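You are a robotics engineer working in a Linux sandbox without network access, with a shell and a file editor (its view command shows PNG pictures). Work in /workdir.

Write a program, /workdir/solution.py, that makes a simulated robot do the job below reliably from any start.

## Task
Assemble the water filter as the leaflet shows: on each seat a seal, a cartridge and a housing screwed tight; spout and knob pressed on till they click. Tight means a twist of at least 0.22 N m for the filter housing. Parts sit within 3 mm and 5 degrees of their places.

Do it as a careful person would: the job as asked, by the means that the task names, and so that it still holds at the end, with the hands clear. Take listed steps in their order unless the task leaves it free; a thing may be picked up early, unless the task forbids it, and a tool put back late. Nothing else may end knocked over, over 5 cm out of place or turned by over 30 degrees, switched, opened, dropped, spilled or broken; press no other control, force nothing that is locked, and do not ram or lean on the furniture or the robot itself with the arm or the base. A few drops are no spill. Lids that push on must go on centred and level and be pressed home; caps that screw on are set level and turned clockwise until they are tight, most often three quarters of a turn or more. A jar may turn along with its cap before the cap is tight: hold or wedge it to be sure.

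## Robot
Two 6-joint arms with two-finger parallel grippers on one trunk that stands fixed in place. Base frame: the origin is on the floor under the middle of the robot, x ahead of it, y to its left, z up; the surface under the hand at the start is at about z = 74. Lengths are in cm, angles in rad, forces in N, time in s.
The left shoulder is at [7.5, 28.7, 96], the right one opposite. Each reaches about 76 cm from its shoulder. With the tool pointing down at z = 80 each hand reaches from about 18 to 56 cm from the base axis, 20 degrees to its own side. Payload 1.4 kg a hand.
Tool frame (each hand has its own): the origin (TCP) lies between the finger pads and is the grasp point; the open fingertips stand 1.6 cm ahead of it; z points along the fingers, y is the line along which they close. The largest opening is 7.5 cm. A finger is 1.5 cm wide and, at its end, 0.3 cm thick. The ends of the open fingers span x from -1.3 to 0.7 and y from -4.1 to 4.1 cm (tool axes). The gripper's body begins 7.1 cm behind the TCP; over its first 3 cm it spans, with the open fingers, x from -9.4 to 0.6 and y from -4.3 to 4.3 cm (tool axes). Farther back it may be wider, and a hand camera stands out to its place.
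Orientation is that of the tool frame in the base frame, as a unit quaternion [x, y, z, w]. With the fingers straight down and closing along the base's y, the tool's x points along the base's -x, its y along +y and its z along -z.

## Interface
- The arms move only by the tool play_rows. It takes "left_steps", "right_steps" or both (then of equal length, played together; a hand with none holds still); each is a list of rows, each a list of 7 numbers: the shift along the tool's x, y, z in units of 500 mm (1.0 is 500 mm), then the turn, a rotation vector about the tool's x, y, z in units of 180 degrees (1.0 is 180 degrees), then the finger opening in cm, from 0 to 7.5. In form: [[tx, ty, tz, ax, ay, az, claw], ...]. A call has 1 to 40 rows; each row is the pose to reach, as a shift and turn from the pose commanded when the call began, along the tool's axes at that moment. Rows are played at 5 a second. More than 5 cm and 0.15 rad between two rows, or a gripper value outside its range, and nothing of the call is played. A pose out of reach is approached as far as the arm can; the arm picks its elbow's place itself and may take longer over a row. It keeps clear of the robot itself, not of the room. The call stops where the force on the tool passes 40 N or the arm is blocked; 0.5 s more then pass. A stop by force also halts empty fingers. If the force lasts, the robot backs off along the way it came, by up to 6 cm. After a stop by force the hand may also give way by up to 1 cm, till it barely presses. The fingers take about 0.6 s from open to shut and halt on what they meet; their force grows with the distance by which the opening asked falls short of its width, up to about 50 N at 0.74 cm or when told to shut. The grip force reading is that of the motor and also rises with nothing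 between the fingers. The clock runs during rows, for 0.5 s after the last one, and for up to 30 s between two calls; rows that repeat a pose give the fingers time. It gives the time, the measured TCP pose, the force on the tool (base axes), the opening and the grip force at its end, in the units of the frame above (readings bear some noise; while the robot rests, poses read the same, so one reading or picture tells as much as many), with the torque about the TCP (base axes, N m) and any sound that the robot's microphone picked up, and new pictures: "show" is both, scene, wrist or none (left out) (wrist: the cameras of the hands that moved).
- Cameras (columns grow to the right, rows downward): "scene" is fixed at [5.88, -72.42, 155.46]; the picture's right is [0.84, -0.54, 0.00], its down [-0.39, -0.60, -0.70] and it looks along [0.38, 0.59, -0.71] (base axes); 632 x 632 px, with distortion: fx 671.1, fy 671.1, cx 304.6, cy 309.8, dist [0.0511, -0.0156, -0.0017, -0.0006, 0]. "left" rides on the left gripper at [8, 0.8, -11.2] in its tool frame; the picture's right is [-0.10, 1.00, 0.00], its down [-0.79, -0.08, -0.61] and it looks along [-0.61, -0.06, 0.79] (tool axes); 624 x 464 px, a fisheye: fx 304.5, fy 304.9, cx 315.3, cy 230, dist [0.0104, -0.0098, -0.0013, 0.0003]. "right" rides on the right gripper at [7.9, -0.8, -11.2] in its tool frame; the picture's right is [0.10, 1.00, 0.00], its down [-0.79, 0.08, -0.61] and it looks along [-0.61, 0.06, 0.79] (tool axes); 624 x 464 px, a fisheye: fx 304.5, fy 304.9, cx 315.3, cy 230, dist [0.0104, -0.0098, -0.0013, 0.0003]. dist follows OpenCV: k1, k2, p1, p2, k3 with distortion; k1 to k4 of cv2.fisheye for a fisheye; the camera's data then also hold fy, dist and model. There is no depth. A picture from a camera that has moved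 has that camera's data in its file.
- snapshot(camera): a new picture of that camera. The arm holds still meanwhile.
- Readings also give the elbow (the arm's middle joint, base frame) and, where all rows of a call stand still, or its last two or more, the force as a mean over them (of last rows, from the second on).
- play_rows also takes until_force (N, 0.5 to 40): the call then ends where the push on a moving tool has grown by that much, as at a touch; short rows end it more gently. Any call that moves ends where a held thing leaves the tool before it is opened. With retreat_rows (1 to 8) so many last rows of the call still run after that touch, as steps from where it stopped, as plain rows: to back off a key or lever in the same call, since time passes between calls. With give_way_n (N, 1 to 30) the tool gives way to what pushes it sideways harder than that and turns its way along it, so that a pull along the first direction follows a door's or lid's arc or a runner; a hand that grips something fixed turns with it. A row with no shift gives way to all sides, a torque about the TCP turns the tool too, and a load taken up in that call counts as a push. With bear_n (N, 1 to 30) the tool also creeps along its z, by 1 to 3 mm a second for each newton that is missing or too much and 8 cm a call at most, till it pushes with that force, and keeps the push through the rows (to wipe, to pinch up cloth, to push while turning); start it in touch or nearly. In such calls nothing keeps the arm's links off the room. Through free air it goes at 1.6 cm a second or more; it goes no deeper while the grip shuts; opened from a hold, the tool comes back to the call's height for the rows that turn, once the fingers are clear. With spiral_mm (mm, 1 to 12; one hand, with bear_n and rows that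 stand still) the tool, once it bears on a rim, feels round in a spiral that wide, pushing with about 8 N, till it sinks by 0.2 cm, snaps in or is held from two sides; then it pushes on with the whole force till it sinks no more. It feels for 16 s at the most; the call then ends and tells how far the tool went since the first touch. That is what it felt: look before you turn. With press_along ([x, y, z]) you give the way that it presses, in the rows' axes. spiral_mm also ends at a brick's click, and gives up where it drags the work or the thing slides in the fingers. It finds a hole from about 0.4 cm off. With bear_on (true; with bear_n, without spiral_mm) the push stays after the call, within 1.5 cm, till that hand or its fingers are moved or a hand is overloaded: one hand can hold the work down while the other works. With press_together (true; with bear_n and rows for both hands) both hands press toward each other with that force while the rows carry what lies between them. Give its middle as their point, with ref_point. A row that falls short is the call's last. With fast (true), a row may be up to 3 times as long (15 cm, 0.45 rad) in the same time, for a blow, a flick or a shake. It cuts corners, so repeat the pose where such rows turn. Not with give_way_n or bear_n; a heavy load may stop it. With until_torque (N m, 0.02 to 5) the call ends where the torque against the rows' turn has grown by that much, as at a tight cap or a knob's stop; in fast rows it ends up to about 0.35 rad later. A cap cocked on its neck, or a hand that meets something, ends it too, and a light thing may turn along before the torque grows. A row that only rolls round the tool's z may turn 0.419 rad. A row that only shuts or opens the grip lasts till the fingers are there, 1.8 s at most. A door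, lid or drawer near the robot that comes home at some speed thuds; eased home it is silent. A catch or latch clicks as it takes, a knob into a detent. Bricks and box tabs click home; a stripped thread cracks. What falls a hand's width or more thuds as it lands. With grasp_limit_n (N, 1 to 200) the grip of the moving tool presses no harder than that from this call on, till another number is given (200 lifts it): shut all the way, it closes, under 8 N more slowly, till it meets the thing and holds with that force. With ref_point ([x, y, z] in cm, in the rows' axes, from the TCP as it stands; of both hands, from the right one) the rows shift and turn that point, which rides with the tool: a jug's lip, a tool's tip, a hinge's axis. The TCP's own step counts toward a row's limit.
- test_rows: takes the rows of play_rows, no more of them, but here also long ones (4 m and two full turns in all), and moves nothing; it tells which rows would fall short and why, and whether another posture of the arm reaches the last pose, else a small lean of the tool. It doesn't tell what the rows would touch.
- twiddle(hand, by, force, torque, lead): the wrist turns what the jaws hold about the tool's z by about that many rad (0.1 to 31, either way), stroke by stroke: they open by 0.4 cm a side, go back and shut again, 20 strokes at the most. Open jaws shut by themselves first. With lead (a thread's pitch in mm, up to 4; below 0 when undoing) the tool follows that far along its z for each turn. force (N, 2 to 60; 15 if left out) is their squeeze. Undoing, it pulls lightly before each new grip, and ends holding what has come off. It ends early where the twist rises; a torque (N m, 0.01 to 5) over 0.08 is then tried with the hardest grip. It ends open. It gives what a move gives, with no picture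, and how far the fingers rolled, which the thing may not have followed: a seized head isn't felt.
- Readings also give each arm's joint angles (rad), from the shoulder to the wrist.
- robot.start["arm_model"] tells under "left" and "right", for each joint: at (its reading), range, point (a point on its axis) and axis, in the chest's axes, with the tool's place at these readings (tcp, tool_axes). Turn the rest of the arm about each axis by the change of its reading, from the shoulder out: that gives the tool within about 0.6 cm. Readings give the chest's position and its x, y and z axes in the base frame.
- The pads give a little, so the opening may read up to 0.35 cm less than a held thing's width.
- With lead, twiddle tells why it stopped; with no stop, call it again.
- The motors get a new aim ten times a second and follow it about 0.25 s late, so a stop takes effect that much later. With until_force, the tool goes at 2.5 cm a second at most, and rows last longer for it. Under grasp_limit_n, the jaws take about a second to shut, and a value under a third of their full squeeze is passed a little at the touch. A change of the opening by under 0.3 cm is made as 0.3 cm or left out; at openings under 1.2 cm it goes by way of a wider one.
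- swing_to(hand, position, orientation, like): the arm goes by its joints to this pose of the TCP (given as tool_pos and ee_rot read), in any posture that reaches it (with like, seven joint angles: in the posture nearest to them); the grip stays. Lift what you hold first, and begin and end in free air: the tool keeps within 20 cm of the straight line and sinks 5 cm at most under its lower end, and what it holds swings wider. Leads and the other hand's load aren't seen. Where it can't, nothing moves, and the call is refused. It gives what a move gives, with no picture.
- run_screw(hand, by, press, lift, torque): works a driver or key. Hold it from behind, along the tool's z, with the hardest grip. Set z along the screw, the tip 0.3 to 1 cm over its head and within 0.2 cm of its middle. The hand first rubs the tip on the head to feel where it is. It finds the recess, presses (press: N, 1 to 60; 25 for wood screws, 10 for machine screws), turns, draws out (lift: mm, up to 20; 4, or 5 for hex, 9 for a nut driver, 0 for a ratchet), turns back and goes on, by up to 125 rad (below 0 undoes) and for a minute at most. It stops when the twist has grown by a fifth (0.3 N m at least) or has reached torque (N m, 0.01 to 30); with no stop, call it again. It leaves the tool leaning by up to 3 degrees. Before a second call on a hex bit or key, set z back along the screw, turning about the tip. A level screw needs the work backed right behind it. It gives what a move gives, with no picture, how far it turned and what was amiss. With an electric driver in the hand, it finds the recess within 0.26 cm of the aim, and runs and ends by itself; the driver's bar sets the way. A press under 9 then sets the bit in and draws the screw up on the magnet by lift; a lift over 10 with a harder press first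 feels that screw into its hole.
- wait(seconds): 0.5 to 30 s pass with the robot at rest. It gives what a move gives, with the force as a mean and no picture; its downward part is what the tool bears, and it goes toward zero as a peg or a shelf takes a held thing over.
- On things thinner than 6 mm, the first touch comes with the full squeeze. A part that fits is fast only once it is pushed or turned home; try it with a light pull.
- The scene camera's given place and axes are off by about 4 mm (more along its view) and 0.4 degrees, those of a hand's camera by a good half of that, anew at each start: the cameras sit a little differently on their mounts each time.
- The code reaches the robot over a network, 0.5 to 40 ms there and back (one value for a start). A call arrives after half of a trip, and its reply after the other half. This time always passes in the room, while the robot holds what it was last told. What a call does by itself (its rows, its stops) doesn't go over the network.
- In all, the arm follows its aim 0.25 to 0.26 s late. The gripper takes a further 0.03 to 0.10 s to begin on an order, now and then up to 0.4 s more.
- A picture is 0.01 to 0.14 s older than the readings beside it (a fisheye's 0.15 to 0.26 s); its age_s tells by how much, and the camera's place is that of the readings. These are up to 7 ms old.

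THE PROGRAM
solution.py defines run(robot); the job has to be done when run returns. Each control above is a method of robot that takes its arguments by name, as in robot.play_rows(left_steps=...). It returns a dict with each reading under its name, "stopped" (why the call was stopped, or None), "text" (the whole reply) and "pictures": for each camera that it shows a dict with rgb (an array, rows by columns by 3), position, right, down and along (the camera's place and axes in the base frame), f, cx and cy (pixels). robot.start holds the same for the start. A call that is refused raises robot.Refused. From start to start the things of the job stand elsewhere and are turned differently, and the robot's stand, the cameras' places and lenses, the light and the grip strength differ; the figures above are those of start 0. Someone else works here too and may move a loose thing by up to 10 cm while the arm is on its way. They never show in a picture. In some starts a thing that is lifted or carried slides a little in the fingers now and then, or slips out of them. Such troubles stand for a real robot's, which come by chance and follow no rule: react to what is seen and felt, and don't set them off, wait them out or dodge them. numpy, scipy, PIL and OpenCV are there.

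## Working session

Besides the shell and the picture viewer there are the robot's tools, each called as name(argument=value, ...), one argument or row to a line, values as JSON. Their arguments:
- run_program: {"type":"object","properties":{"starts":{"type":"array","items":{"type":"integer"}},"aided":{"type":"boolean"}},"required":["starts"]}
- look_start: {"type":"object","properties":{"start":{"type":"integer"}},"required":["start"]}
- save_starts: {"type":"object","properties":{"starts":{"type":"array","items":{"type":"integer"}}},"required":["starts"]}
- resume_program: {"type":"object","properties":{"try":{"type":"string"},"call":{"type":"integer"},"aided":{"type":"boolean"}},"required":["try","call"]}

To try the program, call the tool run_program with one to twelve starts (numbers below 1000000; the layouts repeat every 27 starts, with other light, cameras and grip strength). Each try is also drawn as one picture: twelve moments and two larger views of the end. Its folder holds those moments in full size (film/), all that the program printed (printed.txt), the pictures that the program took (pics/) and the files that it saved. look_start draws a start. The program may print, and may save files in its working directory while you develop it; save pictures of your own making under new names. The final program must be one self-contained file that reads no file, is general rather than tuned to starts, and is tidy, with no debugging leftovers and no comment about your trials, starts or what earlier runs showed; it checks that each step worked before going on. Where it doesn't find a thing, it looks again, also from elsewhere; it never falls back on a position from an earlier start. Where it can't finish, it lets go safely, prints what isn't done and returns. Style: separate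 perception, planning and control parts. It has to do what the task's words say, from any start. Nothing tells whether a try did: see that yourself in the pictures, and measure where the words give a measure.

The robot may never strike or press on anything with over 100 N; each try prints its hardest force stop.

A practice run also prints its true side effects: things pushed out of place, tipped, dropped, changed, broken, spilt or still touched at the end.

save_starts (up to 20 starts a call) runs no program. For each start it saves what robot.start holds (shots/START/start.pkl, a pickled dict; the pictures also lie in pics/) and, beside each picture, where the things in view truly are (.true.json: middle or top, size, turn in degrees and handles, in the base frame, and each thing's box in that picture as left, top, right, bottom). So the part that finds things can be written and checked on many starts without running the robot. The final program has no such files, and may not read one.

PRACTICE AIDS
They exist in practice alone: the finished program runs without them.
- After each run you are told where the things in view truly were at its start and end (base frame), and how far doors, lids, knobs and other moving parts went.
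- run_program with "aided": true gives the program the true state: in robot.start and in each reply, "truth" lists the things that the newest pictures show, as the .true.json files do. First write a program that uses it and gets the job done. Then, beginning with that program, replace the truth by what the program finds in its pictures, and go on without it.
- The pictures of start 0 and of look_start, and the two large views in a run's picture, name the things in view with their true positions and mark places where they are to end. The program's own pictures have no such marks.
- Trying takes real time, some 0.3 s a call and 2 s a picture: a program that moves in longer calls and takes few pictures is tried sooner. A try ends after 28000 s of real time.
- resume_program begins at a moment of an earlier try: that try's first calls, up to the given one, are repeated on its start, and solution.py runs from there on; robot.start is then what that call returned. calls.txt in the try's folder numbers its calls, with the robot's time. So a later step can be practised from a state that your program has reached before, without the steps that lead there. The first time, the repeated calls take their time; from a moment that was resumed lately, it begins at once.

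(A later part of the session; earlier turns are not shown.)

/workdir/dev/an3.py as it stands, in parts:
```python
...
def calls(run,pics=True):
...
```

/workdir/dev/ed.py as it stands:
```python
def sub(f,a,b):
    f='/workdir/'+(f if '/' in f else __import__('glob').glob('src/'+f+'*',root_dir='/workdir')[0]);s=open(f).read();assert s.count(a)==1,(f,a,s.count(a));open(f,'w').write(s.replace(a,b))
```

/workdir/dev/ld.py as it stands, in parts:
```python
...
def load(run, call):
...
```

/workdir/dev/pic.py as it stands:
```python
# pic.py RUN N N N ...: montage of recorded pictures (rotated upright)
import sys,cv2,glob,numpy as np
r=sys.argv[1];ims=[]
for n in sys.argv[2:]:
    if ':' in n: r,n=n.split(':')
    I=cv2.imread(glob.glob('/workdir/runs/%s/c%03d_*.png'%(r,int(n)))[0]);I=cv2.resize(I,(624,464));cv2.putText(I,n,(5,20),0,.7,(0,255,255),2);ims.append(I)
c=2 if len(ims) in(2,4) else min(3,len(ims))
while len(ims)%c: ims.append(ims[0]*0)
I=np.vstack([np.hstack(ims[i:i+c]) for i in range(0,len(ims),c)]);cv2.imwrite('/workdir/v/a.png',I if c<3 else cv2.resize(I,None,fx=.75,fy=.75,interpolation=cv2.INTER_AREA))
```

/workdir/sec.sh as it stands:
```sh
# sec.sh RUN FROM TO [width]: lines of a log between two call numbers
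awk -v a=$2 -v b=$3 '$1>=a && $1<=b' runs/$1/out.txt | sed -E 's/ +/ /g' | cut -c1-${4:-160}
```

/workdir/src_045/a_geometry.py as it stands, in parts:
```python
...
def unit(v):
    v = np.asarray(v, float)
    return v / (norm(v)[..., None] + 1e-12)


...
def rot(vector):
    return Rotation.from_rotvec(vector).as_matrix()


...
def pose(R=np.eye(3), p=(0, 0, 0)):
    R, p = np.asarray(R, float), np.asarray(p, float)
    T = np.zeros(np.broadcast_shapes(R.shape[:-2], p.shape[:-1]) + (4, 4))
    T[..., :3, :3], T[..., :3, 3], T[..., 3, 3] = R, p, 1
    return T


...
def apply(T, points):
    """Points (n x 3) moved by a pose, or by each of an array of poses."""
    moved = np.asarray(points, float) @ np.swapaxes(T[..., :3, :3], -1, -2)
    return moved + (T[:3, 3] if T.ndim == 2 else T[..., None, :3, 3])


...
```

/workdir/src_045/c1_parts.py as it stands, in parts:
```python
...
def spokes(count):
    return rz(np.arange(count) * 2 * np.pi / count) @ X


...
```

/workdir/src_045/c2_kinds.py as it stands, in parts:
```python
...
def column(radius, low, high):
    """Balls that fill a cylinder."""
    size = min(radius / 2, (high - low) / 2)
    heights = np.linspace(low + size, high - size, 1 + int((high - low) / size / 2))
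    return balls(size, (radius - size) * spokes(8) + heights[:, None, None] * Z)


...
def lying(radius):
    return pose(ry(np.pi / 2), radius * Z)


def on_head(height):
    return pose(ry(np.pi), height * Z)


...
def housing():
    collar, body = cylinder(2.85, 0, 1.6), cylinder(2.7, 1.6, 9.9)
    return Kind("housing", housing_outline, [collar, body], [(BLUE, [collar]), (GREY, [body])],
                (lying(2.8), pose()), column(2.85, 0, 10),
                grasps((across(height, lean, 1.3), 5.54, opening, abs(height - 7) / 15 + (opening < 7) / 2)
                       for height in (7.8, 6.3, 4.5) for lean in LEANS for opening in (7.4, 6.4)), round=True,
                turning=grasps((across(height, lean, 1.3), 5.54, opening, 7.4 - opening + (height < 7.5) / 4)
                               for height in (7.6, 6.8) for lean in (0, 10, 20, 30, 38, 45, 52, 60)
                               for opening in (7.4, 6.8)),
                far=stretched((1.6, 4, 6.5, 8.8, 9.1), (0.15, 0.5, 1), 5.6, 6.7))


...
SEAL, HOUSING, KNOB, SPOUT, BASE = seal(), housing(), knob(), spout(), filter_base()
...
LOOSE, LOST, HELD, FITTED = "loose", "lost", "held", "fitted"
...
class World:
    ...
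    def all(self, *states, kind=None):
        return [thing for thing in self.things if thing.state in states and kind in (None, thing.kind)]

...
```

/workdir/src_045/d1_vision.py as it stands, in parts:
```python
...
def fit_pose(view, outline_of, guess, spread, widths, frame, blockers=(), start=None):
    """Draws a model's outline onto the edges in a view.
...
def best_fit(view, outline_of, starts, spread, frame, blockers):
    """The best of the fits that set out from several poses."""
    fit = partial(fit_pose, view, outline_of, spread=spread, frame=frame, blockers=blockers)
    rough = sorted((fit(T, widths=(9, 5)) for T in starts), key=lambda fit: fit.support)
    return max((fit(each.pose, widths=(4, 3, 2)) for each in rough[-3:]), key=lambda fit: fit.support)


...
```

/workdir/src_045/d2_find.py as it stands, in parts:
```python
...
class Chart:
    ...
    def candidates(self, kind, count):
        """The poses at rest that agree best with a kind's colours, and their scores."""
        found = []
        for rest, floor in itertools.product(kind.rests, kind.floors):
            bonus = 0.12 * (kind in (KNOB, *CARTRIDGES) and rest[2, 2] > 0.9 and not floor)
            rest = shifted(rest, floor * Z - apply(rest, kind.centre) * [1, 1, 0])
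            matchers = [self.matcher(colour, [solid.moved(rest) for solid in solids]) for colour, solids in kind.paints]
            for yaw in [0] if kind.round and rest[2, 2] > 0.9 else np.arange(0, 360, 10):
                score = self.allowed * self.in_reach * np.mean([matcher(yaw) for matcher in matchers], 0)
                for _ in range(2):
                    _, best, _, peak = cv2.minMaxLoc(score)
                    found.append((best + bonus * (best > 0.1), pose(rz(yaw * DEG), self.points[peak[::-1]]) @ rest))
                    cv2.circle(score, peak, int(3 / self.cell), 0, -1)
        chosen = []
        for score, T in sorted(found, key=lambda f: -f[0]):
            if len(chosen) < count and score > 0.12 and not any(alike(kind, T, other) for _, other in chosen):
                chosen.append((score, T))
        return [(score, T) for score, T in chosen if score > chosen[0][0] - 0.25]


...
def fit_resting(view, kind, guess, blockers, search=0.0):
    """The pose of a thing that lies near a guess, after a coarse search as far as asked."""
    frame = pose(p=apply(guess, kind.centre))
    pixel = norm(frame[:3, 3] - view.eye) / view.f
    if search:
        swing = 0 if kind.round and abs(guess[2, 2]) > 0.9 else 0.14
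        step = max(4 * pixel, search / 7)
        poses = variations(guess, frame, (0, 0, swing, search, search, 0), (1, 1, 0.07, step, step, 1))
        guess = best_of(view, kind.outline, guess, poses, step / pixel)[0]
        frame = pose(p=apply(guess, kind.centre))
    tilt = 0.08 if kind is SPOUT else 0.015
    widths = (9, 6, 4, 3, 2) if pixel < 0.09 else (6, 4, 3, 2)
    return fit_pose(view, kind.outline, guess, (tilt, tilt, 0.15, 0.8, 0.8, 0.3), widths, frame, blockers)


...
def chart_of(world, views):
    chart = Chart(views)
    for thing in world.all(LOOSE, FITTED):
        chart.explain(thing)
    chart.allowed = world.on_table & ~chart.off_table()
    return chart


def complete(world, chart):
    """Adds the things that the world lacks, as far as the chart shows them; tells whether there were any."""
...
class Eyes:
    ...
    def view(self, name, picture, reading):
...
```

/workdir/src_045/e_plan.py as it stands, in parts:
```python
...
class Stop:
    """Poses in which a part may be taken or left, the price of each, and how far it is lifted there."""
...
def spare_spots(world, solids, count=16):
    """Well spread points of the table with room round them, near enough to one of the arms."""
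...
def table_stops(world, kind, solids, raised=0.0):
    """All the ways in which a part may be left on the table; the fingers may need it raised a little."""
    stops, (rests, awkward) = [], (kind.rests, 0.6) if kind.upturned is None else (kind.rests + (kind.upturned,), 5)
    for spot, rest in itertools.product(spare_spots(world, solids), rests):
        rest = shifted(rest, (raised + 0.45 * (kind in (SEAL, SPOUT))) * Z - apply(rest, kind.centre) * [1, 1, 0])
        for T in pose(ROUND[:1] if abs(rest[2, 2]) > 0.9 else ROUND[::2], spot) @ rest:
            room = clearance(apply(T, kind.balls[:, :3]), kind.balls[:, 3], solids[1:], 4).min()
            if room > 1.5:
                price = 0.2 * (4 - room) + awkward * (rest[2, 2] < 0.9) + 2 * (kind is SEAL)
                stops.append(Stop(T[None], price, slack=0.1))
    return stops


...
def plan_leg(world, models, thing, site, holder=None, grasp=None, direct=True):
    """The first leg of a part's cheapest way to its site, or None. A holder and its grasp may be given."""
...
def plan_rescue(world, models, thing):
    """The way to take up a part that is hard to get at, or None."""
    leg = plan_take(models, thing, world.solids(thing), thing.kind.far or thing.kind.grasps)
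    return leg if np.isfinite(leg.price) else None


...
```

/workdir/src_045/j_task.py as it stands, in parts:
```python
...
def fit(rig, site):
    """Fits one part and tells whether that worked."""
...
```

```bash
cd /workdir; show(){ n=$(grep -E "DROP $2" runs/$1/out.txt | sed -n "$3p" | awk '{print $1}'); echo "--- $1 $2 at $n"; sh sec.sh $1 $n $((n+$4)) 135 | grep -vE "fit_held|sight_base|slide|arm stopped" | head -$5; }; show 045_start125 housing 1 40 14; show 045_start136 black 1 40 14; show 045_start136 housing 1 20 6; show 045_start140 seal 2 90 22; n=$(grep "passed its limit" runs/045_start128/out.txt | head -1 | awk '{print $1}'); sh sec.sh 045_start128 $((n-14)) $((n+3)) 140 | grep -v fit_held
```

```text
--- 045_start125 housing at 141
141 DROP housing [51.47 8.56 90.89] w 0.0
141 -- screw_tight t421
141 plan_stroke left want -360 1.9 lean52 135 deg 7.4 
141 plan_stroke right want -360 2.8 lean59 110 deg 7.4 
144 fit_seated NONE 0.15/1.00 0.15/1.00 0.16/1.00 | T [4.31 -14.35 -0.45] tilt 180 yaw 137 
145 fit_seated NONE 0.16/1.00 0.16/1.00 0.15/1.00 | T [4.31 -14.35 -0.45] tilt 180 yaw 137 
146 fit_seated NONE 0.18/1.00 0.18/1.00 0.18/1.00 | T [4.31 -14.35 -0.45] tilt 180 yaw 137 
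146 search housing
173 MISHAP the housing is not to be seen on its site
173 -- screw_tight t526
173 plan_stroke left want -360 1.9 lean52 135 deg 7.4 
173 plan_stroke right want -360 2.8 lean59 110 deg 7.4 
175 fit_seated NONE 0.16/1.00 0.15/1.00 0.17/1.00 | T [4.31 -14.35 -0.45] tilt 180 yaw 137 
176 fit_seated NONE 0.21/0.97 0.21/0.97 0.19/0.97 | T [4.31 -14.35 -0.45] tilt 180 yaw 137 
--- 045_start136 black at 176
176 DROP black cartridge [52.39 -1.26 86.09] w 0.0
177 fit_seated NONE 0.12/0.74 0.13/0.88 0.08/0.88 | T [-7.43 2.89 1.95] tilt 103 yaw 9 
178 fit_seated NONE 0.04/1.00 0.15/1.00 0.15/1.00 | T [-7.43 2.89 1.95] tilt 103 yaw 9 
179 fit_seated NONE 0.10/0.99 0.14/0.97 0.12/0.96 | T [-7.43 2.89 1.95] tilt 103 yaw 9 
179 search black cartridge
208 MISHAP the black cartridge is not to be seen on its site
209 fit_seated NONE 0.16/1.00 0.20/0.72 0.16/0.72 | T [-7.43 2.89 1.95] tilt 103 yaw 9 
210 fit_seated NONE 0.10/1.00 0.12/1.00 0.13/1.00 | T [-7.43 2.89 1.95] tilt 103 yaw 9 
211 fit_seated NONE 0.12/1.00 0.16/0.91 0.09/1.00 | T [-7.43 2.89 1.95] tilt 103 yaw 9 
211 search black cartridge
--- 045_start136 housing at 391
391 !! thud, thud 
391 DROP housing [47.9 7.43 91.44] w 0.0
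391 -- screw_tight t1301
391 plan_stroke left want -360 1.8 lean38 140 deg 7.4 
391 plan_stroke right want -360 3.3 lean59 95 deg 7.4 
394 fit_seated NONE 0.18/1.00 0.18/1.00 0.18/1.00 | T [15.47 -16.41 -2.65] tilt 90 yaw -155 
--- 045_start140 seal at 45
 45 DROP seal [50.17 4.74 88.92] w 0.0
 45 search seal
 71 plan_leg left 0.4 [47.6 -10.73 75.7] lean29 o1.3 -> site lean30 
 73 pick_up t229
 73 follow seal [0.21 0.08 0.22] 0.93/1.00 
 74 follow seal [-0.07 -0.02 0.05] 0.94/0.97 
 76 shut w0.50 of 0.47 
 77 plan_leg left 0.0 [47.92 -10.62 80.04] lean30 o1.3 -> site lean31 
 78 add seal [49.71 4.59 74.24] | T [49.4 5. 75.5] tilt 22 yaw -108 
 78 review CHANGED [] 
 78 plan_leg left 0.0 [52.67 4.66 88.88] lean29 o1.3 -> site lean31 
 79 put_on t247
 83 let_go lag [-0.01 -0.22 -0.02]
 85 -- settle_seal t262
 86 fit_seated [-0.05 0.28 3.78] tilt [-13. 11.] yaw 134 0.90/0.88 0.90/0.89 0.91/0.88 | T [-3. 0.2 3.94] tilt 18 yaw -45 
 86 plan_touch draw 0.6 [-0.64 -0.77 0.] lean29 
 91 press 7 N clicks 0 
 94 fit_seated [-0.13 0.36 3.75] tilt [-13. 11.] yaw 134 0.86/0.82 0.85/0.81 0.88/0.82 | T [-3. 0.2 3.94] tilt 18 yaw -45 
 94 plan_touch push 0.6 [0.63 0.78 -0.] lean38 
 98 press 4 N clicks 0 
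101 fit_seated [0.22 0.08 2.96] tilt [-0. -0.] yaw 45 0.89/0.70 0.98/0.64 0.93/0.66 | T [-2.6 0. 3.04] tilt 0 yaw -45 
101 ===== seal on seat 3 t303 cpu17
 83 sight_base [0. 0.41 0.09] 0.7 0.99/0.81 0.96/0.74 
 83 pick_up t256
 83 follow seal [-0.14 1.02 0.] 0.94/1.00 
 84 follow seal [-0.24 -0.11 -0.05] 0.76/0.89 
 86 shut w0.49 of 0.47 
 87 plan_leg right 0.0 [33.21 -1.47 78.54] lean8 o1.3 -> site lean18 
 88 !! thud 
 89 DROP seal [33.94 -2.87 87.6] w 0.11
 89 MISHAP the right arm stopped: the held thing left the tool
 89 search seal
 93 add seal [33.52 -2.35 74.38] | T [33.9 -2.3 74.3] tilt 180 yaw -129 
 93 plan_leg left 2.3 [33.52 -2.35 74.38] lean37 o1.3 -> site lean38 
 95 sight_base [-0.17 -0.39 0.34] 1.4 0.88/0.75 0.94/0.63 
 95 pick_up t293
 95 follow seal [-0.03 -0.94 0.21] 1.00/1.00 
 96 follow seal [0.08 0.05 -0.24] 0.91/1.00 
 97 !! stopped in row 7 (left hand): the force on the tool passed its limit at 40 N (the readings 
 97 MISHAP the left arm stopped: stopped in row 7 (left hand): the force on the tool passed its limit at 40 N (the readings are from after t
 97 let_go lag [0. 0. 0.]
 99 plan_leg right 3.0 [33.57 -3.24 74.35] lean9 o1.3 -> site lean10 
```

```bash
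cd /workdir; python3 dev/pic.py 045_start125 145 045_start136:177 045_start140:78 045_start128:96; sh sec.sh 045_start140 101 135 135 | head -14; sh sec.sh 045_start136 391 425 135 | grep -vE "sight_base|plan_stroke" | head -8; for r in 121 125 128 134 136 140; do grep -E "DROP| add " runs/045_start$r/out.txt | awk -v r=$r '/DROP/{d=$0; n=$1; f=1; next} f{gsub(/ +/," "); split(d,a,"[][]"); print r, $1-n, "h", a[2], "::", $0; f=0}' | cut -c1-140; done | sed -E 's/ +/ /g' | awk '{print}' | grep -E " (1[0-9]|[2-9][0-9]) h" 
```

```text
101 sight_base [-0.03 -0.12 0.07] 0.3 0.96/0.86 0.97/0.79 
101 fit_seated [0.22 0.08 2.96] tilt [-0. -0.] yaw 45 0.89/0.70 0.98/0.64 0.93/0.66 | T [-2.6 0. 3.04] tilt 0 yaw -45 
101 ===== seal on seat 3 t303 cpu17
101 plan_leg none 
101 plan_rescue seal none 
101 search seal
127 MISHAP no seal was found within reach
127 search seal
130 add seal [49.88 4.1 74.26] | T [49.4 5. 75.5] tilt 22 yaw -108 
130 plan_leg none 
130 plan_rescue seal none 
130 MISHAP no seal was found within reach
130 plan_leg none 
130 plan_rescue seal none 
391 !! thud, thud 
391 DROP housing [47.9 7.43 91.44] w 0.0
391 MISHAP the right arm stopped: the held thing left the tool
391 -- screw_tight t1301
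394 fit_seated NONE 0.18/1.00 0.18/1.00 0.18/1.00 | T [15.47 -16.41 -2.65] tilt 90 yaw -155 
395 fit_seated NONE 0.23/1.00 0.23/1.00 0.23/1.00 | T [15.47 -16.41 -2.65] tilt 90 yaw -155 
396 fit_seated NONE 0.18/1.00 0.18/1.00 0.18/1.00 | T [15.47 -16.41 -2.65] tilt 90 yaw -155 
396 search housing
140 33 h 50.17 4.74 88.92 :: 78 add seal [49.71 4.59 74.24] | T [49.4 5. 75.5] tilt 22 yaw -108 
```

View /workdir/v/a.png

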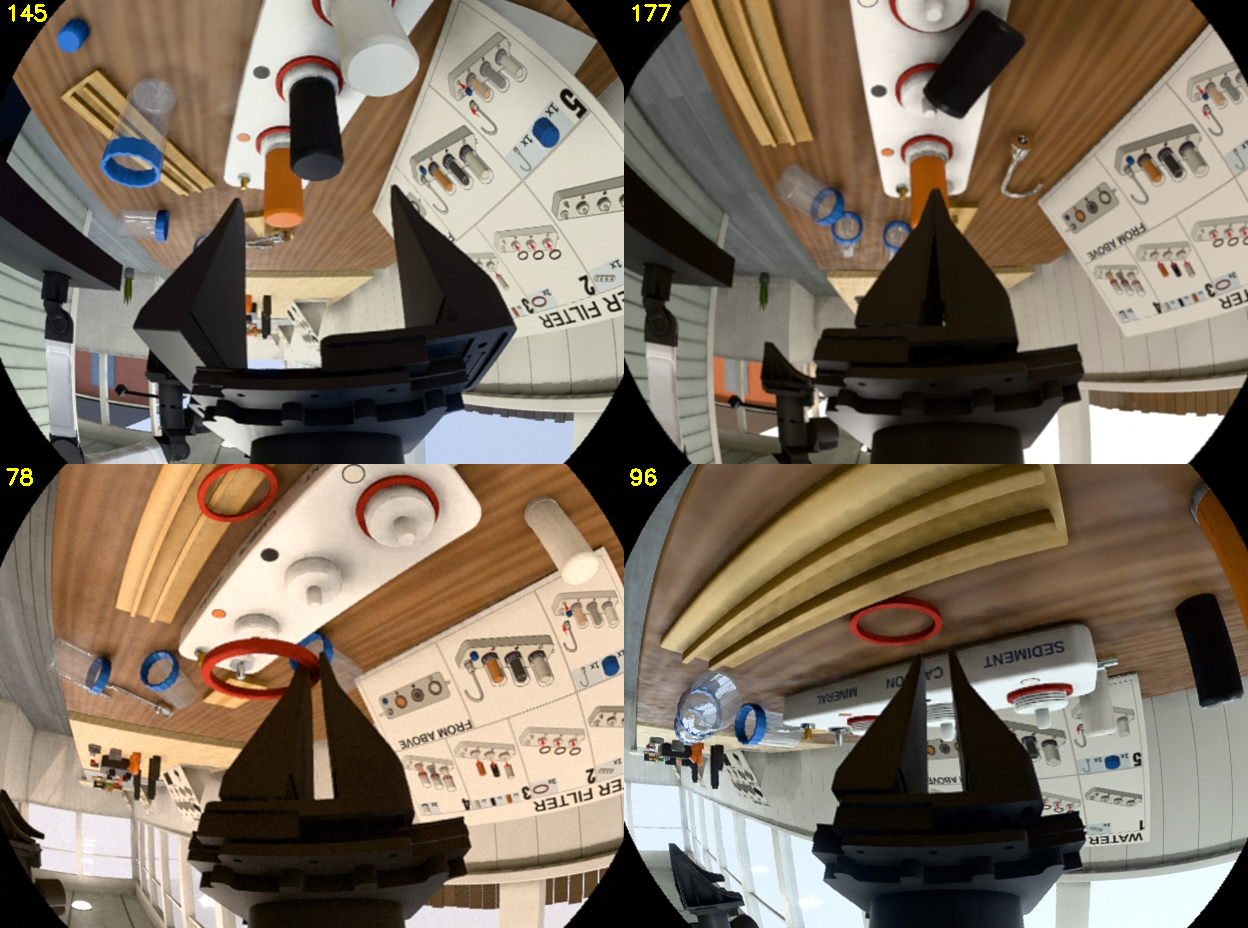

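```bash
cd /workdir; cat > /tmp/e6.py <<'E'
exec(open('/workdir/dev/ed.py').read())
sub('d2', '''    return fit_pose(view, kind.outline, guess, (tilt, tilt, 0.15, 0.8, 0.8, 0.3), widths, frame, blockers)
''', '''    fit = fit_pose(view, kind.outline, guess, (tilt, tilt, 0.15, 0.8, 0.8, 0.3), widths, frame, blockers)
    if kind is SEAL and pixel < 0.12 and fit.support < 0.75:
        leaning = fit_leaning_seal(view, apply(fit.pose, kind.centre), blockers)
        return leaning if leaning.support > max(fit.support + 0.15, 0.75) else fit
    return fit


def fit_leaning_seal(view, centre, blockers):
    """A seal near a place that may lean on something."""
    sight = unit(view.eye - centre)
    starts = pose(rot(0.38 * np.vstack([0 * X, spokes(6)])), centre + np.array([-1, 0.3, 1.6])[:, None, None] * sight)
    return best_fit(view, seal_outline, starts.reshape(-1, 4, 4), [0.12] * 3 + [0.7] * 3, pose(p=centre), blockers)
''')
sub('c2', '''                (lying(2.8), pose()), column(2.85, 0, 10),''', '''                (lying(2.8), pose(), on_head(9.9)), column(2.85, 0, 10),''')
sub('e_', '''    stops, (rests, awkward) = [], (kind.rests, 0.6) if kind.upturned is None else (kind.rests + (kind.upturned,), 5)
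    for spot, rest in itertools.product(spare_spots(world, solids), rests):
''', '''    stops, rests = [], kind.rests if kind.upturned is None else kind.rests + (kind.upturned,)
    for spot, rest in itertools.product(spare_spots(world, solids), rests):
        awkward = 0 if rest[2, 2] > 0.9 else 0.6 if rest[2, 2] > -0.9 and kind in (HOUSING, SPOUT) else 5
''')
sub('e_', '''                price = 0.2 * (4 - room) + awkward * (rest[2, 2] < 0.9) + 2 * (kind is SEAL)
                stops.append(Stop(T[None], price, slack=0.1))
''', '''                stops.append(Stop(T[None], 0.2 * (4 - room) + awkward + 2 * (kind is SEAL), slack=0.1))
''')
sub('d2', '''for yaw in [0] if kind.round and rest[2, 2] > 0.9 else''', '''for yaw in [0] if kind.round and abs(rest[2, 2]) > 0.9 else''')
E
python3 /tmp/e6.py; grep -n "^def pose" -A10 src/a_geometry.py; grep -n "^class Eyes" -A32 src/d2_find.py | head -50; cat > /tmp/t5.py <<'E'
exec(open('/workdir/dev/ld.py').read())
import time
def views(run,rig,ns):
    f=open('/workdir/runs/%s/calls.pkl'%run,'rb');L=[pickle.load(f) for _ in range(max(ns)+1)];V=[]
    for n in ns:
        r=L[n][2]
        for c,p in r['pictures'].items():
            if c=='scene': continue
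            p['rgb']=np.ascontiguousarray(cv2.imread('/workdir/runs/%s/c%03d_%s.png'%(run,n,c))[:,:,::-1]);V.append(rig.eyes.view(c,p,r))
    return V
def trial(run,state,kind,sets,drop):
    for ns in sets:
        rig,sites=load(run,state);w=rig.world
        th=drop(w,sites);th.state=LOST;V=views(run,rig,ns);t=time.time()
        complete(w,chart_of(w,V));new=w.things[-1]
        print(run,ns[0],len(V),new.kind.name,new.state,new.centre,'up',new.pose[:3,2],'%.1fs'%(time.time()-t))
        if new.strayed:
            s=[s for s in sites if s.kind is kind and (s.thing is None or s.thing is th)][0];plan_leg(w,rig.models,new,s) or plan_rescue(w,rig.models,new)
trial('045_start140',101,SEAL,[range(102,105),range(128,131),range(105,116),range(131,134)],lambda w,s:w.all(LOOSE,kind=SEAL)[0])
trial('045_start125',141,HOUSING,[range(147,150),range(150,161)],lambda w,s:s[7].thing)
E
python3 /tmp/t5.py
```

```text
102:def pose(R=np.eye(3), p=(0, 0, 0)):
103-    R, p = np.asarray(R, float), np.asarray(p, float)
104-    T = np.zeros(np.broadcast_shapes(R.shape[:-2], p.shape[:-1]) + (4, 4))
105-    T[..., :3, :3], T[..., :3, 3], T[..., 3, 3] = R, p, 1
106-    return T
107-
108-
109-def inv(T):
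110-    R = np.swapaxes(T[..., :3, :3], -1, -2)
111-    return pose(R, -(R @ T[..., :3, 3:])[..., 0])
112-
279:class Eyes:
280-    """Turns the robot's pictures into views, with each camera's colours and mount set right."""
281-
282-    def __init__(self, start, models):
283-        self.models, self.gains = models, {}
284-        for side, model in models.items():
285-            view = View(start["pictures"][side], model.mount)
286-            fit = fit_pose(view, partial(finger_outline, HANDS[side]), pose(), [0.005] * 3 + [0.25] * 3,
287-                           (14, 8, 5, 3, 2), view.camera)
288-            if fit.support > 0.6:
289-                model.mount = inv(fit.pose) @ model.mount
290-
291-    def view(self, name, picture, reading):
292-        joints = {side: model.motor_state(reading) for side, model in self.models.items()}
293-        arms = [solid for side in SIDES if side != name for solid in arm_solids(self.models[side], joints[side])]
294-        if name in SIDES:
295-            model = self.models[name]
296-            tool = model.tool(joints[name])
297-            hulls = [apply(tool, hull) for hull in gripper_hulls(HANDS[name], reading[name + "_opening"])]
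298-            view = View(picture, model.camera(joints[name]), gripper=hulls, arms=arms)
299-            view.side, view.joints, view.tool = name, joints[name], tool
300-        else:
301-            view = View(picture, camera_pose(picture), arms=arms)
302-        if name not in self.gains:
303-            self.gains[name] = wood_gain(view)
304-        view.gain = self.gains[name]
305-        return view
306-
307-
308-def wood_gain(view):
309-    """The factors for red, green and blue that give the table its usual colour."""
310-    points = box_corners(np.arange(30, 70), np.arange(-45, 45), [TABLE])
311-    rgb = view.sample(view.rgb, view.project(points))[view.shows(points)] + 1.0
045_start140 102 2 seal lost [49.71  4.59 74.24] up [0. 0. 1.] 0.1s
101 add seal [49.85 4.83 75.46]  
045_start140 128 3 seal loose [49.85  4.83 75.46] up [0.37 0.01 0.93] 0.6s
101 plan_leg left 0.9 [49.85 4.83 75.46] lean31 o1.3 -> site lean52 
101 add seal [49.75 4.97 75.43]  
045_start140 105 9 seal loose [49.75  4.97 75.43] up [0.37 0.01 0.93] 0.6s
101 plan_leg left 1.0 [49.75 4.97 75.43] lean45 o1.3 -> site lean45 
101 add seal [49.8 4.78 75.35]  
045_start140 131 3 seal loose [49.8   4.78 75.35] up [0.37 0.02 0.93] 0.3s
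101 plan_leg left 1.1 [49.8 4.78 75.35] lean45 o1.3 -> site lean45 
045_start125 147 2 white cartridge fitted [55.8  17.31 82.79] up [0. 0. 1.] 0.5s
141 add housing [39.06 4.18 79.09]  
045_start125 150 9 housing loose [39.06  4.18 79.09] up [ 0.01 -0.01 -1.  ] 0.7s
141 plan_leg left 3.4 [39.06 4.18 79.09] lean45 o7.4 -> [28. 39.14 77.01] lean45 
```

```bash
cd /workdir && ls && cat build.sh && wc -l src/* && cat dev/tbl.py && cat allfake.sh
```

```text
allfake.sh
build.sh
dev
ff.sh
kin0.py
mont.py
percepts.pkl
pics
runs
sec.sh
shots
show.sh
solution.py
src
src_027
src_030
src_034
src_036
src_041
src_043
src_045
start0
truth.py
v
xb.sh
# sh build.sh [dev [RUN CALL [PARTS]]]: concatenates the sources; "dev" appends the recorder
cat src/*.py > solution.py
if [ "$1" = dev ]; then cat dev/wrap.py >> solution.py; fi
if [ -n "$2" ]; then echo "RESUME = ('$2', $3)" >> solution.py; fi
if [ -n "$4" ]; then echo "PARTS = $4" >> solution.py; fi
python3 -c "compile(open('solution.py').read(),'solution.py','exec')"; wc solution.py
   146 src/a_geometry.py
   140 src/b_arm.py
   207 src/c1_parts.py
   332 src/c2_kinds.py
   208 src/d1_vision.py
   313 src/d2_find.py
   154 src/d3_follow.py
   247 src/e_plan.py
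   197 src/f_paths.py
   265 src/h_control.py
   348 src/i_skills.py
   184 src/j_task.py
  2741 total
# charts(run) -> rig after replaying the survey, and its chart
import sys,os,glob,pickle
exec(''.join(open(f).read() for f in sorted(glob.glob('/workdir/src/*.py'))))
class Replay:
    class Refused(Exception): pass
    def __init__(s,run):
        s.d='/workdir/runs/'+run; s.f=open(s.d+'/calls.pkl','rb'); s.n=-1; s.start=s.next()
    def next(s,**k):
        s.n+=1; r=pickle.load(s.f)[2]
        for c,p in r['pictures'].items(): p['rgb']=np.ascontiguousarray(cv2.imread(s.d+'/c%03d_%s.png'%(s.n,c))[:,:,::-1])
        return r
    play_rows=snapshot=next
_mt=map_table
def map_table(w,c):
    global CH; CH=c; _mt(w,c)
def surveyed(run):
    rig=Rig(Replay(run)); rig.survey(); return rig,CH
export OMP_NUM_THREADS=1 OPENBLAS_NUM_THREADS=1
L="${@:-$(seq 0 26)}"
echo $L | tr ' ' '\n' | xargs -P 2 -I{} sh -c 'python3 dev/fake.py {} 2>&1 | grep -v "attempt [2-7]\|is assembled" | sed -E "s/ [0-9]+:(hook_seal|take_hold):-0\.[1-5]//g" | tr "\n" " " | cut -c1-420; echo' | grep .
```

```bash
cd /workdir && sh build.sh && for f in src/*; do diff src_045/$(basename $f) $f; done; ls runs | grep -E '^04[13]' | tr '\n' ' '; ls /tmp/ch_* | wc -l; python3 -c "
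import pickle,glob
f=sorted(glob.glob('/tmp/ch_*'))[0]; d=pickle.load(open(f,'rb')); print(f,type(d)); print(str(d)[:800])"
```

```text
  2741  16716 129831 solution.py
151c151
<                 (lying(2.8), pose()), column(2.85, 0, 10),
---
>                 (lying(2.8), pose(), on_head(9.9)), column(2.85, 0, 10),
71c71
<             for yaw in [0] if kind.round and rest[2, 2] > 0.9 else np.arange(0, 360, 10):
---
>             for yaw in [0] if kind.round and abs(rest[2, 2]) > 0.9 else np.arange(0, 360, 10):
107c107,118
<     return fit_pose(view, kind.outline, guess, (tilt, tilt, 0.15, 0.8, 0.8, 0.3), widths, frame, blockers)
---
>     fit = fit_pose(view, kind.outline, guess, (tilt, tilt, 0.15, 0.8, 0.8, 0.3), widths, frame, blockers)
>     if kind is SEAL and pixel < 0.12 and fit.support < 0.75:
>         leaning = fit_leaning_seal(view, apply(fit.pose, kind.centre), blockers)
>         return leaning if leaning.support > max(fit.support + 0.15, 0.75) else fit
>     return fit
> 
> 
> def fit_leaning_seal(view, centre, blockers):
>     """A seal near a place that may lean on something."""
>     sight = unit(view.eye - centre)
>     starts = pose(rot(0.38 * np.vstack([0 * X, spokes(6)])), centre + np.array([-1, 0.3, 1.6])[:, None, None] * sight)
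>     return best_fit(view, seal_outline, starts.reshape(-1, 4, 4), [0.12] * 3 + [0.7] * 3, pose(p=centre), blockers)
135c135
<     stops, (rests, awkward) = [], (kind.rests, 0.6) if kind.upturned is None else (kind.rests + (kind.upturned,), 5)
---
>     stops, rests = [], kind.rests if kind.upturned is None else kind.rests + (kind.upturned,)
136a137
>         awkward = 0 if rest[2, 2] > 0.9 else 0.6 if rest[2, 2] > -0.9 and kind in (HOUSING, SPOUT) else 5
141,142c142
<                 price = 0.2 * (4 - room) + awkward * (rest[2, 2] < 0.9) + 2 * (kind is SEAL)
<                 stops.append(Stop(T[None], price, slack=0.1))
---
>                 stops.append(Stop(T[None], 0.2 * (4 - room) + awkward + 2 * (kind is SEAL), slack=0.1))
041_start121 041_start122 041_start123 041_start124 041_start125 041_start126 041_start127 041_start128 041_start129 041_start130 041_start131 041_start132 043_start133 043_start134 043_start135 043_start136 043_start137 043_start138 043_start139 043_start140 043_start141 043_start142 043_start143 043_start144 24
/tmp/ch_041_start121.pkl <class 'dict'>
{'wood': array([[0., 0., 0., ..., 0., 0., 0.],
       [0., 0., 0., ..., 0., 0., 0.],
       [0., 0., 0., ..., 0., 0., 0.],
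       ...,
       [0., 0., 0., ..., 0., 0., 0.],
       [0., 0., 0., ..., 0., 0., 0.],
       [0., 0., 0., ..., 0., 0., 0.]], shape=(181, 281), dtype=float32), 'foreign': array([[0.        , 0.6666667 , 0.6666667 , ..., 0.6666667 , 0.6666667 ,
        0.6666667 ],
       [0.        , 0.        , 0.        , ..., 0.6666667 , 0.6666667 ,
        0.6666667 ],
       [0.        , 0.        , 0.        , ..., 0.6666667 , 0.6666667 ,
        0.6666667 ],
       ...,
       [0.8888889 , 0.85714287, 0.85714287, ..., 0.9411765 , 0.9411765 ,
        0.9411765 ],
       [0.8888889 , 0.85714287, 0.85714287, ..., 0.9411765 , 0.9411765 ,
        0.9411765 ],
       [0.85714287, 0.8
```

```bash
cd /workdir && cat src/d2_find.py
```

```text
# ======================================================================================
# Perception: finding and following the things
# ======================================================================================

WOOD_RGB = np.array([140.0, 100, 68])
HANDS = {"left": 1, "right": -1}


class Chart:
    """The table from above: for each colour and height, the share of the views that show it there."""

    def __init__(self, views, centre=(55, 0), half=(45, 70), cell=0.5):
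        self.views, self.cell = views, cell
        x, y = [c + np.arange(-h, h + cell / 2, cell) for c, h in zip(centre, half)]
        self.points = np.stack(np.meshgrid(x, y, [TABLE], indexing="ij"), -1)[:, :, 0]
        self.labels = [view.colours() for view in views]
        self.allowed = np.ones(self.points.shape[:2], bool)
        self.in_reach = norm(abs(self.points[..., :2]) - [7.5, 28.7]) < 78
        self.pixels = {}

    def share(self, colour, height):
        level = round(2 * height) / 2
        if level not in self.pixels:
            self.pixels[level] = [np.int16(np.clip(view.project(self.points + level * Z).round(), -1, 9999))
                                  for view in self.views]
        labels = np.array([cv2.remap(image, pixels, None, cv2.INTER_NEAREST)
                           for image, pixels in zip(self.labels, self.pixels[level])])
        return np.float32((labels & colour > 0).sum(0) / ((labels > 0).sum(0) + min(0.1 * len(labels), 0.5)))

    def explain(self, thing):
        """Takes a known thing out of the views, so that it is neither found again nor in the way."""
        if thing.kind in (SEAL_REST, HOLDER):
            return
        hulls = [solid.surface(0.3) for solid in thing.solids]
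        kept = {SEAL: 0, BASE: RED | BLUE}.get(thing.kind, RED)       # a seal or the knob may lie on it
        for view, labels in zip(self.views, self.labels):
            labels[view.silhouette(hulls) & (labels & kept == 0)] = 0

    def disc(self, diameter):
        return cv2.getStructuringElement(cv2.MORPH_ELLIPSE, (int(diameter / self.cell) | 1,) * 2)

    def off_table(self):
        """The wide areas that are not table: floor, walls and the leaflet."""
        foreign = cv2.medianBlur(np.uint8(self.share(FOREIGN, 0) > 0.55), 5)
        return cv2.morphologyEx(foreign, cv2.MORPH_OPEN, np.ones((25, 25), np.uint8)) > 0

    def matcher(self, colour, solids):
        """For any turn, a map of how well a coloured piece's section fits there and stands out from its surround."""
        height = np.mean([solid.frame[2, 3] for solid in solids])
        radius = max(norm(solid.surface(0)[:, :2]).max() for solid in solids)
        belt = max(1.2, max(solid.half[:2].min() for solid in solids) * 0.7)
        size = int((radius + belt + 1) / self.cell)
        steps = np.arange(-size, size + 1) * self.cell
        grid = np.stack(np.meshgrid(steps, steps, height + np.array([-0.4, 0, 0.4]), indexing="ij"), -1)
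        distance = np.min([solid.distance(grid) for solid in solids], (0, 3))
        inside, around = [np.float32(m / m.sum()) for m in (distance < 0.12, (distance > 0.85) & (distance < 0.85 + belt))]
        share = self.share(colour, height)
        spill = share + 0.3 * (self.share(SEEN, height) == 0).astype(np.float32)
        share, spill = [cv2.GaussianBlur(m, (0, 0), (belt - 0.9) / 2 / self.cell) for m in (share, spill)]
        return lambda yaw: cv2.filter2D(share, -1, spun(inside, yaw)) - cv2.filter2D(spill, -1, spun(around, yaw))

    def candidates(self, kind, count):
        """The poses at rest that agree best with a kind's colours, and their scores."""
        found = []
        for rest, floor in itertools.product(kind.rests, kind.floors):
            bonus = 0.12 * (kind in (KNOB, *CARTRIDGES) and rest[2, 2] > 0.9 and not floor)
            rest = shifted(rest, floor * Z - apply(rest, kind.centre) * [1, 1, 0])
            matchers = [self.matcher(colour, [solid.moved(rest) for solid in solids]) for colour, solids in kind.paints]
            for yaw in [0] if kind.round and abs(rest[2, 2]) > 0.9 else np.arange(0, 360, 10):
                score = self.allowed * self.in_reach * np.mean([matcher(yaw) for matcher in matchers], 0)
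                for _ in range(2):
                    _, best, _, peak = cv2.minMaxLoc(score)
                    found.append((best + bonus * (best > 0.1), pose(rz(yaw * DEG), self.points[peak[::-1]]) @ rest))
                    cv2.circle(score, peak, int(3 / self.cell), 0, -1)
        chosen = []
        for score, T in sorted(found, key=lambda f: -f[0]):
            if len(chosen) < count and score > 0.12 and not any(alike(kind, T, other) for _, other in chosen):
                chosen.append((score, T))
        return [(score, T) for score, T in chosen if score > chosen[0][0] - 0.25]


def spun(pattern, degrees):
    middle = (len(pattern) - 1) / 2
    return cv2.warpAffine(pattern, cv2.getRotationMatrix2D((middle, middle), float(degrees), 1), pattern.shape)


def alike(kind, A, B):
    shift = apply(A, kind.centre) - apply(B, kind.centre)
    angle = angle_between(A[:3, 2], B[:3, 2]) if kind.round else gap(A, B)[1]
    return norm(shift[:2]) < (6 if kind is BASE else 2) and abs(shift[2]) < 0.7 and angle < 25 * DEG


def fit_resting(view, kind, guess, blockers, search=0.0):
    """The pose of a thing that lies near a guess, after a coarse search as far as asked."""
    frame = pose(p=apply(guess, kind.centre))
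    pixel = norm(frame[:3, 3] - view.eye) / view.f
    if search:
        swing = 0 if kind.round and abs(guess[2, 2]) > 0.9 else 0.14
        step = max(4 * pixel, search / 7)
        poses = variations(guess, frame, (0, 0, swing, search, search, 0), (1, 1, 0.07, step, step, 1))
        guess = best_of(view, kind.outline, guess, poses, step / pixel)[0]
        frame = pose(p=apply(guess, kind.centre))
    tilt = 0.08 if kind is SPOUT else 0.015
    widths = (9, 6, 4, 3, 2) if pixel < 0.09 else (6, 4, 3, 2)
    fit = fit_pose(view, kind.outline, guess, (tilt, tilt, 0.15, 0.8, 0.8, 0.3), widths, frame, blockers)
    if kind is SEAL and pixel < 0.12 and fit.support < 0.75:
        leaning = fit_leaning_seal(view, apply(fit.pose, kind.centre), blockers)
        return leaning if leaning.support > max(fit.support + 0.15, 0.75) else fit
    return fit


def fit_leaning_seal(view, centre, blockers):
    """A seal near a place that may lean on something."""
    sight = unit(view.eye - centre)
    starts = pose(rot(0.38 * np.vstack([0 * X, spokes(6)])), centre + np.array([-1, 0.3, 1.6])[:, None, None] * sight)
    return best_fit(view, seal_outline, starts.reshape(-1, 4, 4), [0.12] * 3 + [0.7] * 3, pose(p=centre), blockers)


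def share_in_view(view, thing, blockers):
    points = thing.kind.outline(apply(inv(thing.pose), view.eye)).moved(thing.pose).points
    return (view.shows(points) & ~hidden(points, view.eye, blockers)).mean()


def rests_under_seals(world):
    """Likely poses of the seal rest, with scores: the seals lie along it, one of them on its middle."""
    places = [seal.pose[:3, 3] for seal in world.all(LOOSE, kind=SEAL)]
    return [(0.4, pose(rz(heading(b - a)), [a[0], a[1], TABLE])) for a, b in itertools.permutations(places, 2)]


def find(world, chart, kind):
    """The best supported thing of a kind that the views show besides the known things, if any."""
    best, least = None, 0.8
    guesses = chart.candidates(kind, 8 if kind is SPOUT else 4)
    for score, guess in guesses + (rests_under_seals(world) if kind is SEAL_REST else []):
        thing = Thing(kind, guess)
        blockers = world.blockers(thing)
        sharpness = [share_in_view(view, thing, blockers) ** 2 * view.f / norm(thing.centre - view.eye)
                     for view in chart.views]
        fits = [fit_resting(chart.views[i], kind, guess, blockers) for i in np.argsort(sharpness)[::-1][:3]]
        fits = [fit for fit in fits if fit.in_view > 0.3]
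        if fits:
            centres = np.array([apply(fit.pose, kind.centre) for fit in fits])
            scatter = norm(centres - np.median(centres, 0))
            merit = score + np.mean([fit.support for fit in fits]) - 0.15 * scatter.mean()
            fit = fits[np.argmax([fit.support for fit in fits] - 0.2 * scatter)]
            twin = any(alike(kind, fit.pose, other.pose) for other in world.all(LOOSE, FITTED, kind=kind))
            if merit > least and fit.support > kind.sure and not twin:
                best, least = Thing(kind, fit.pose), merit
    return best


def chart_of(world, views):
    chart = Chart(views)
    for thing in world.all(LOOSE, FITTED):
        chart.explain(thing)
    chart.allowed = world.on_table & ~chart.off_table()
    return chart


def complete(world, chart):
    """Adds the things that the world lacks, as far as the chart shows them; tells whether there were any."""
    added = False
    for kind in INVENTORY:
        while world.lacks(kind) and (thing := find(world, chart, kind)):
            world.add(thing)
            chart.explain(thing)
            added = True
    return added


def map_table(world, chart):
    """Notes where the leaflet stands and how far the table reaches."""
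    world.on_table, beyond = chart.allowed, chart.points[~chart.allowed]
    beyond = beyond[(beyond[:, 0] > world.base.pose[0, 3]) & (abs(beyond[:, 1]) < 45)]
    if len(beyond):
        foot = beyond[beyond[:, 0] < beyond[:, 0].min() + 7]
        leaflet = box((0, 12), (foot[:, 1].min() - 1, foot[:, 1].max() + 1), (0, 32))
        world.walls = FURNITURE + [leaflet.moved(pose(ry(15 * DEG), [foot[:, 0].min(), 0, TABLE]))]
    bare = clearance(chart.points + Z, 0, world.solids()[len(world.walls):]) > 2
    unsafe = cv2.morphologyEx(np.uint8(bare & (chart.share(WOOD, 0) < 0.62)), cv2.MORPH_OPEN, chart.disc(2.5))
    unsafe = cv2.dilate(unsafe, chart.disc(13), borderValue=1)
    world.table = chart.points[::4, ::4][unsafe[::4, ::4] == 0]


def levelled(base):
    return pose(rz(heading(base[:3, 0])), [base[0, 3], base[1, 3], BASE_LEVEL])


def fit_base(view, guess, blockers, tilt, shift, width):
    """The filter base near a guess. Its near side shows two edges, so either may lead the way."""
    frame, spread, fits = pose(p=guess[:3, 3]), [tilt] * 3 + [shift] * 3, []
    for outline, reach in itertools.product((base_body_outline, deck_outline), (width, width / 2)):
        rough = fit_pose(view, outline, guess, spread, (reach, 0.7 * reach, 5), frame, blockers).pose
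        fits.append(fit_pose(view, base_outline, guess, spread, (6, 4, 3, 2), frame,
                             [*blockers, *Thing(BASE, rough).solids[1:]], rough))
        if fits[-1].support > 0.9:
            break
    return max(fits, key=lambda fit: fit.support)


def find_base(view, near, radius, blockers=()):
    """The filter base within some distance of a place, in a view whose camera may be several degrees off."""
    chart = Chart([view], near[:2], (radius + 22, radius + 22), 1.0)
    chart.allowed = norm(chart.points[..., :2] - near[:2]) < radius
    best = None
    for _, guess in chart.candidates(BASE, 4):
        fit = fit_base(view, guess, blockers, 0.06, 2.0, 18)
        if fit.in_view > 0.4 and fit.support > (best.support if best else 0.75):
            best = fit
        if best and best.support > 0.9:
            break
    return best


def first_sight(models, views, scene):
    """Finds the filter base and notes each arm's sightings of it; gives its place and the doubt in it, or None."""
    chart = Chart(views + [scene], cell=1.0)
    chart.allowed = abs(chart.points[..., 1]) < 45
    for _, guess in chart.candidates(BASE, 6):
        fits = {view: fit for view in views if (fit := find_base(view, guess[:3, 3], 10))}
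        if len(fits) > 1:
            break
    else:
        return None
    base = levelled(max(fits.values(), key=lambda fit: fit.support * fit.in_view).pose)
    for view, fit in fits.items():
        if gap(fit.pose, base)[1] < 0.4:
            note_sighting(models[view.side], view, fit)
    base = calibrate(list(models.values()), base, 10)
    for view in views:
        view.camera = models[view.side].camera(view.joints)
        if view not in fits:
            note_sighting(models[view.side], view, fit_base(view, base, (), 0.03, 1.5, 14))
    fit = fit_base(scene, base, (), 0.02, 1.5, 16)
    if fit.support > 0.55 and fit.in_view > 0.5:
        ray = fit.pose[:3, 3] - scene.eye
        return levelled(shifted(fit.pose, ray / ray[2] * (BASE_LEVEL - fit.pose[2, 3]))), 0.6
    return base, 5


def note_sighting(model, view, fit):
    if fit.support > 0.8 and fit.in_view > 0.4:
        noise = np.linalg.inv(fit.information) + np.diag([0.003] * 3 + [0.12] * 3) ** 2
        model.sightings.append((view.joints, inv(view.camera) @ fit.pose, np.linalg.cholesky(np.linalg.inv(noise)).T))


def aim_scene(scene, base, blockers=()):
    """Shifts the scene camera to where it sees the filter base at its known place."""
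    fit = fit_base(scene, base, blockers, 0.005, 0.8, 12)
    if fit.support > 0.55 and fit.in_view > 0.3:
        scene.camera = shifted(scene.camera, base[:3, 3] - fit.pose[:3, 3])


def calibrate(models, anchor, doubt):
    """Fits the errors of the arms to their sightings of the filter base; gives its place near the anchor."""
    def placed(x):
        return shifted(anchor @ pose(rz(x[2] * DEG)), [x[0], x[1], 0])

    def residual(x):
        misses = [x[:3] / doubt]
        for model, parameters in zip(models, x[3:].reshape(len(models), -1)):
            model.set_parameters(parameters)
            misses += [(parameters - model.PRIOR) / model.SPREAD, model.misses(placed(x)).ravel()]
        return np.concatenate(misses)

    x = np.concatenate([np.zeros(3)] + [model.parameters for model in models])
    while True:
        x = gauss_newton(residual, x, 3)
        residual(x)
        sizes = [norm(model.misses(placed(x))) for model in models]
        worst = np.argmax([size.max(initial=0) for size in sizes])
        if sizes[worst].max(initial=0) < 8:
            return placed(x)
        del models[worst].sightings[np.argmax(sizes[worst])]


class Eyes:
    """Turns the robot's pictures into views, with each camera's colours and mount set right."""

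    def __init__(self, start, models):
        self.models, self.gains = models, {}
        for side, model in models.items():
            view = View(start["pictures"][side], model.mount)
            fit = fit_pose(view, partial(finger_outline, HANDS[side]), pose(), [0.005] * 3 + [0.25] * 3,
                           (14, 8, 5, 3, 2), view.camera)
            if fit.support > 0.6:
                model.mount = inv(fit.pose) @ model.mount

    def view(self, name, picture, reading):
        joints = {side: model.motor_state(reading) for side, model in self.models.items()}
        arms = [solid for side in SIDES if side != name for solid in arm_solids(self.models[side], joints[side])]
        if name in SIDES:
            model = self.models[name]
            tool = model.tool(joints[name])
            hulls = [apply(tool, hull) for hull in gripper_hulls(HANDS[name], reading[name + "_opening"])]
            view = View(picture, model.camera(joints[name]), gripper=hulls, arms=arms)
            view.side, view.joints, view.tool = name, joints[name], tool
        else:
            view = View(picture, camera_pose(picture), arms=arms)
        if name not in self.gains:
            self.gains[name] = wood_gain(view)
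        view.gain = self.gains[name]
        return view


def wood_gain(view):
    """The factors for red, green and blue that give the table its usual colour."""
    points = box_corners(np.arange(30, 70), np.arange(-45, 45), [TABLE])
    rgb = view.sample(view.rgb, view.project(points))[view.shows(points)] + 1.0
    wood = rgb[(abs(np.log(rgb[:, 0] / rgb[:, 1]) - 0.38) < 0.27) & (abs(np.log(rgb[:, 1] / rgb[:, 2]) - 0.5) < 0.42)]
    return np.float32(WOOD_RGB / np.median(wood, 0) if len(wood) > 50 else np.ones(3))
```

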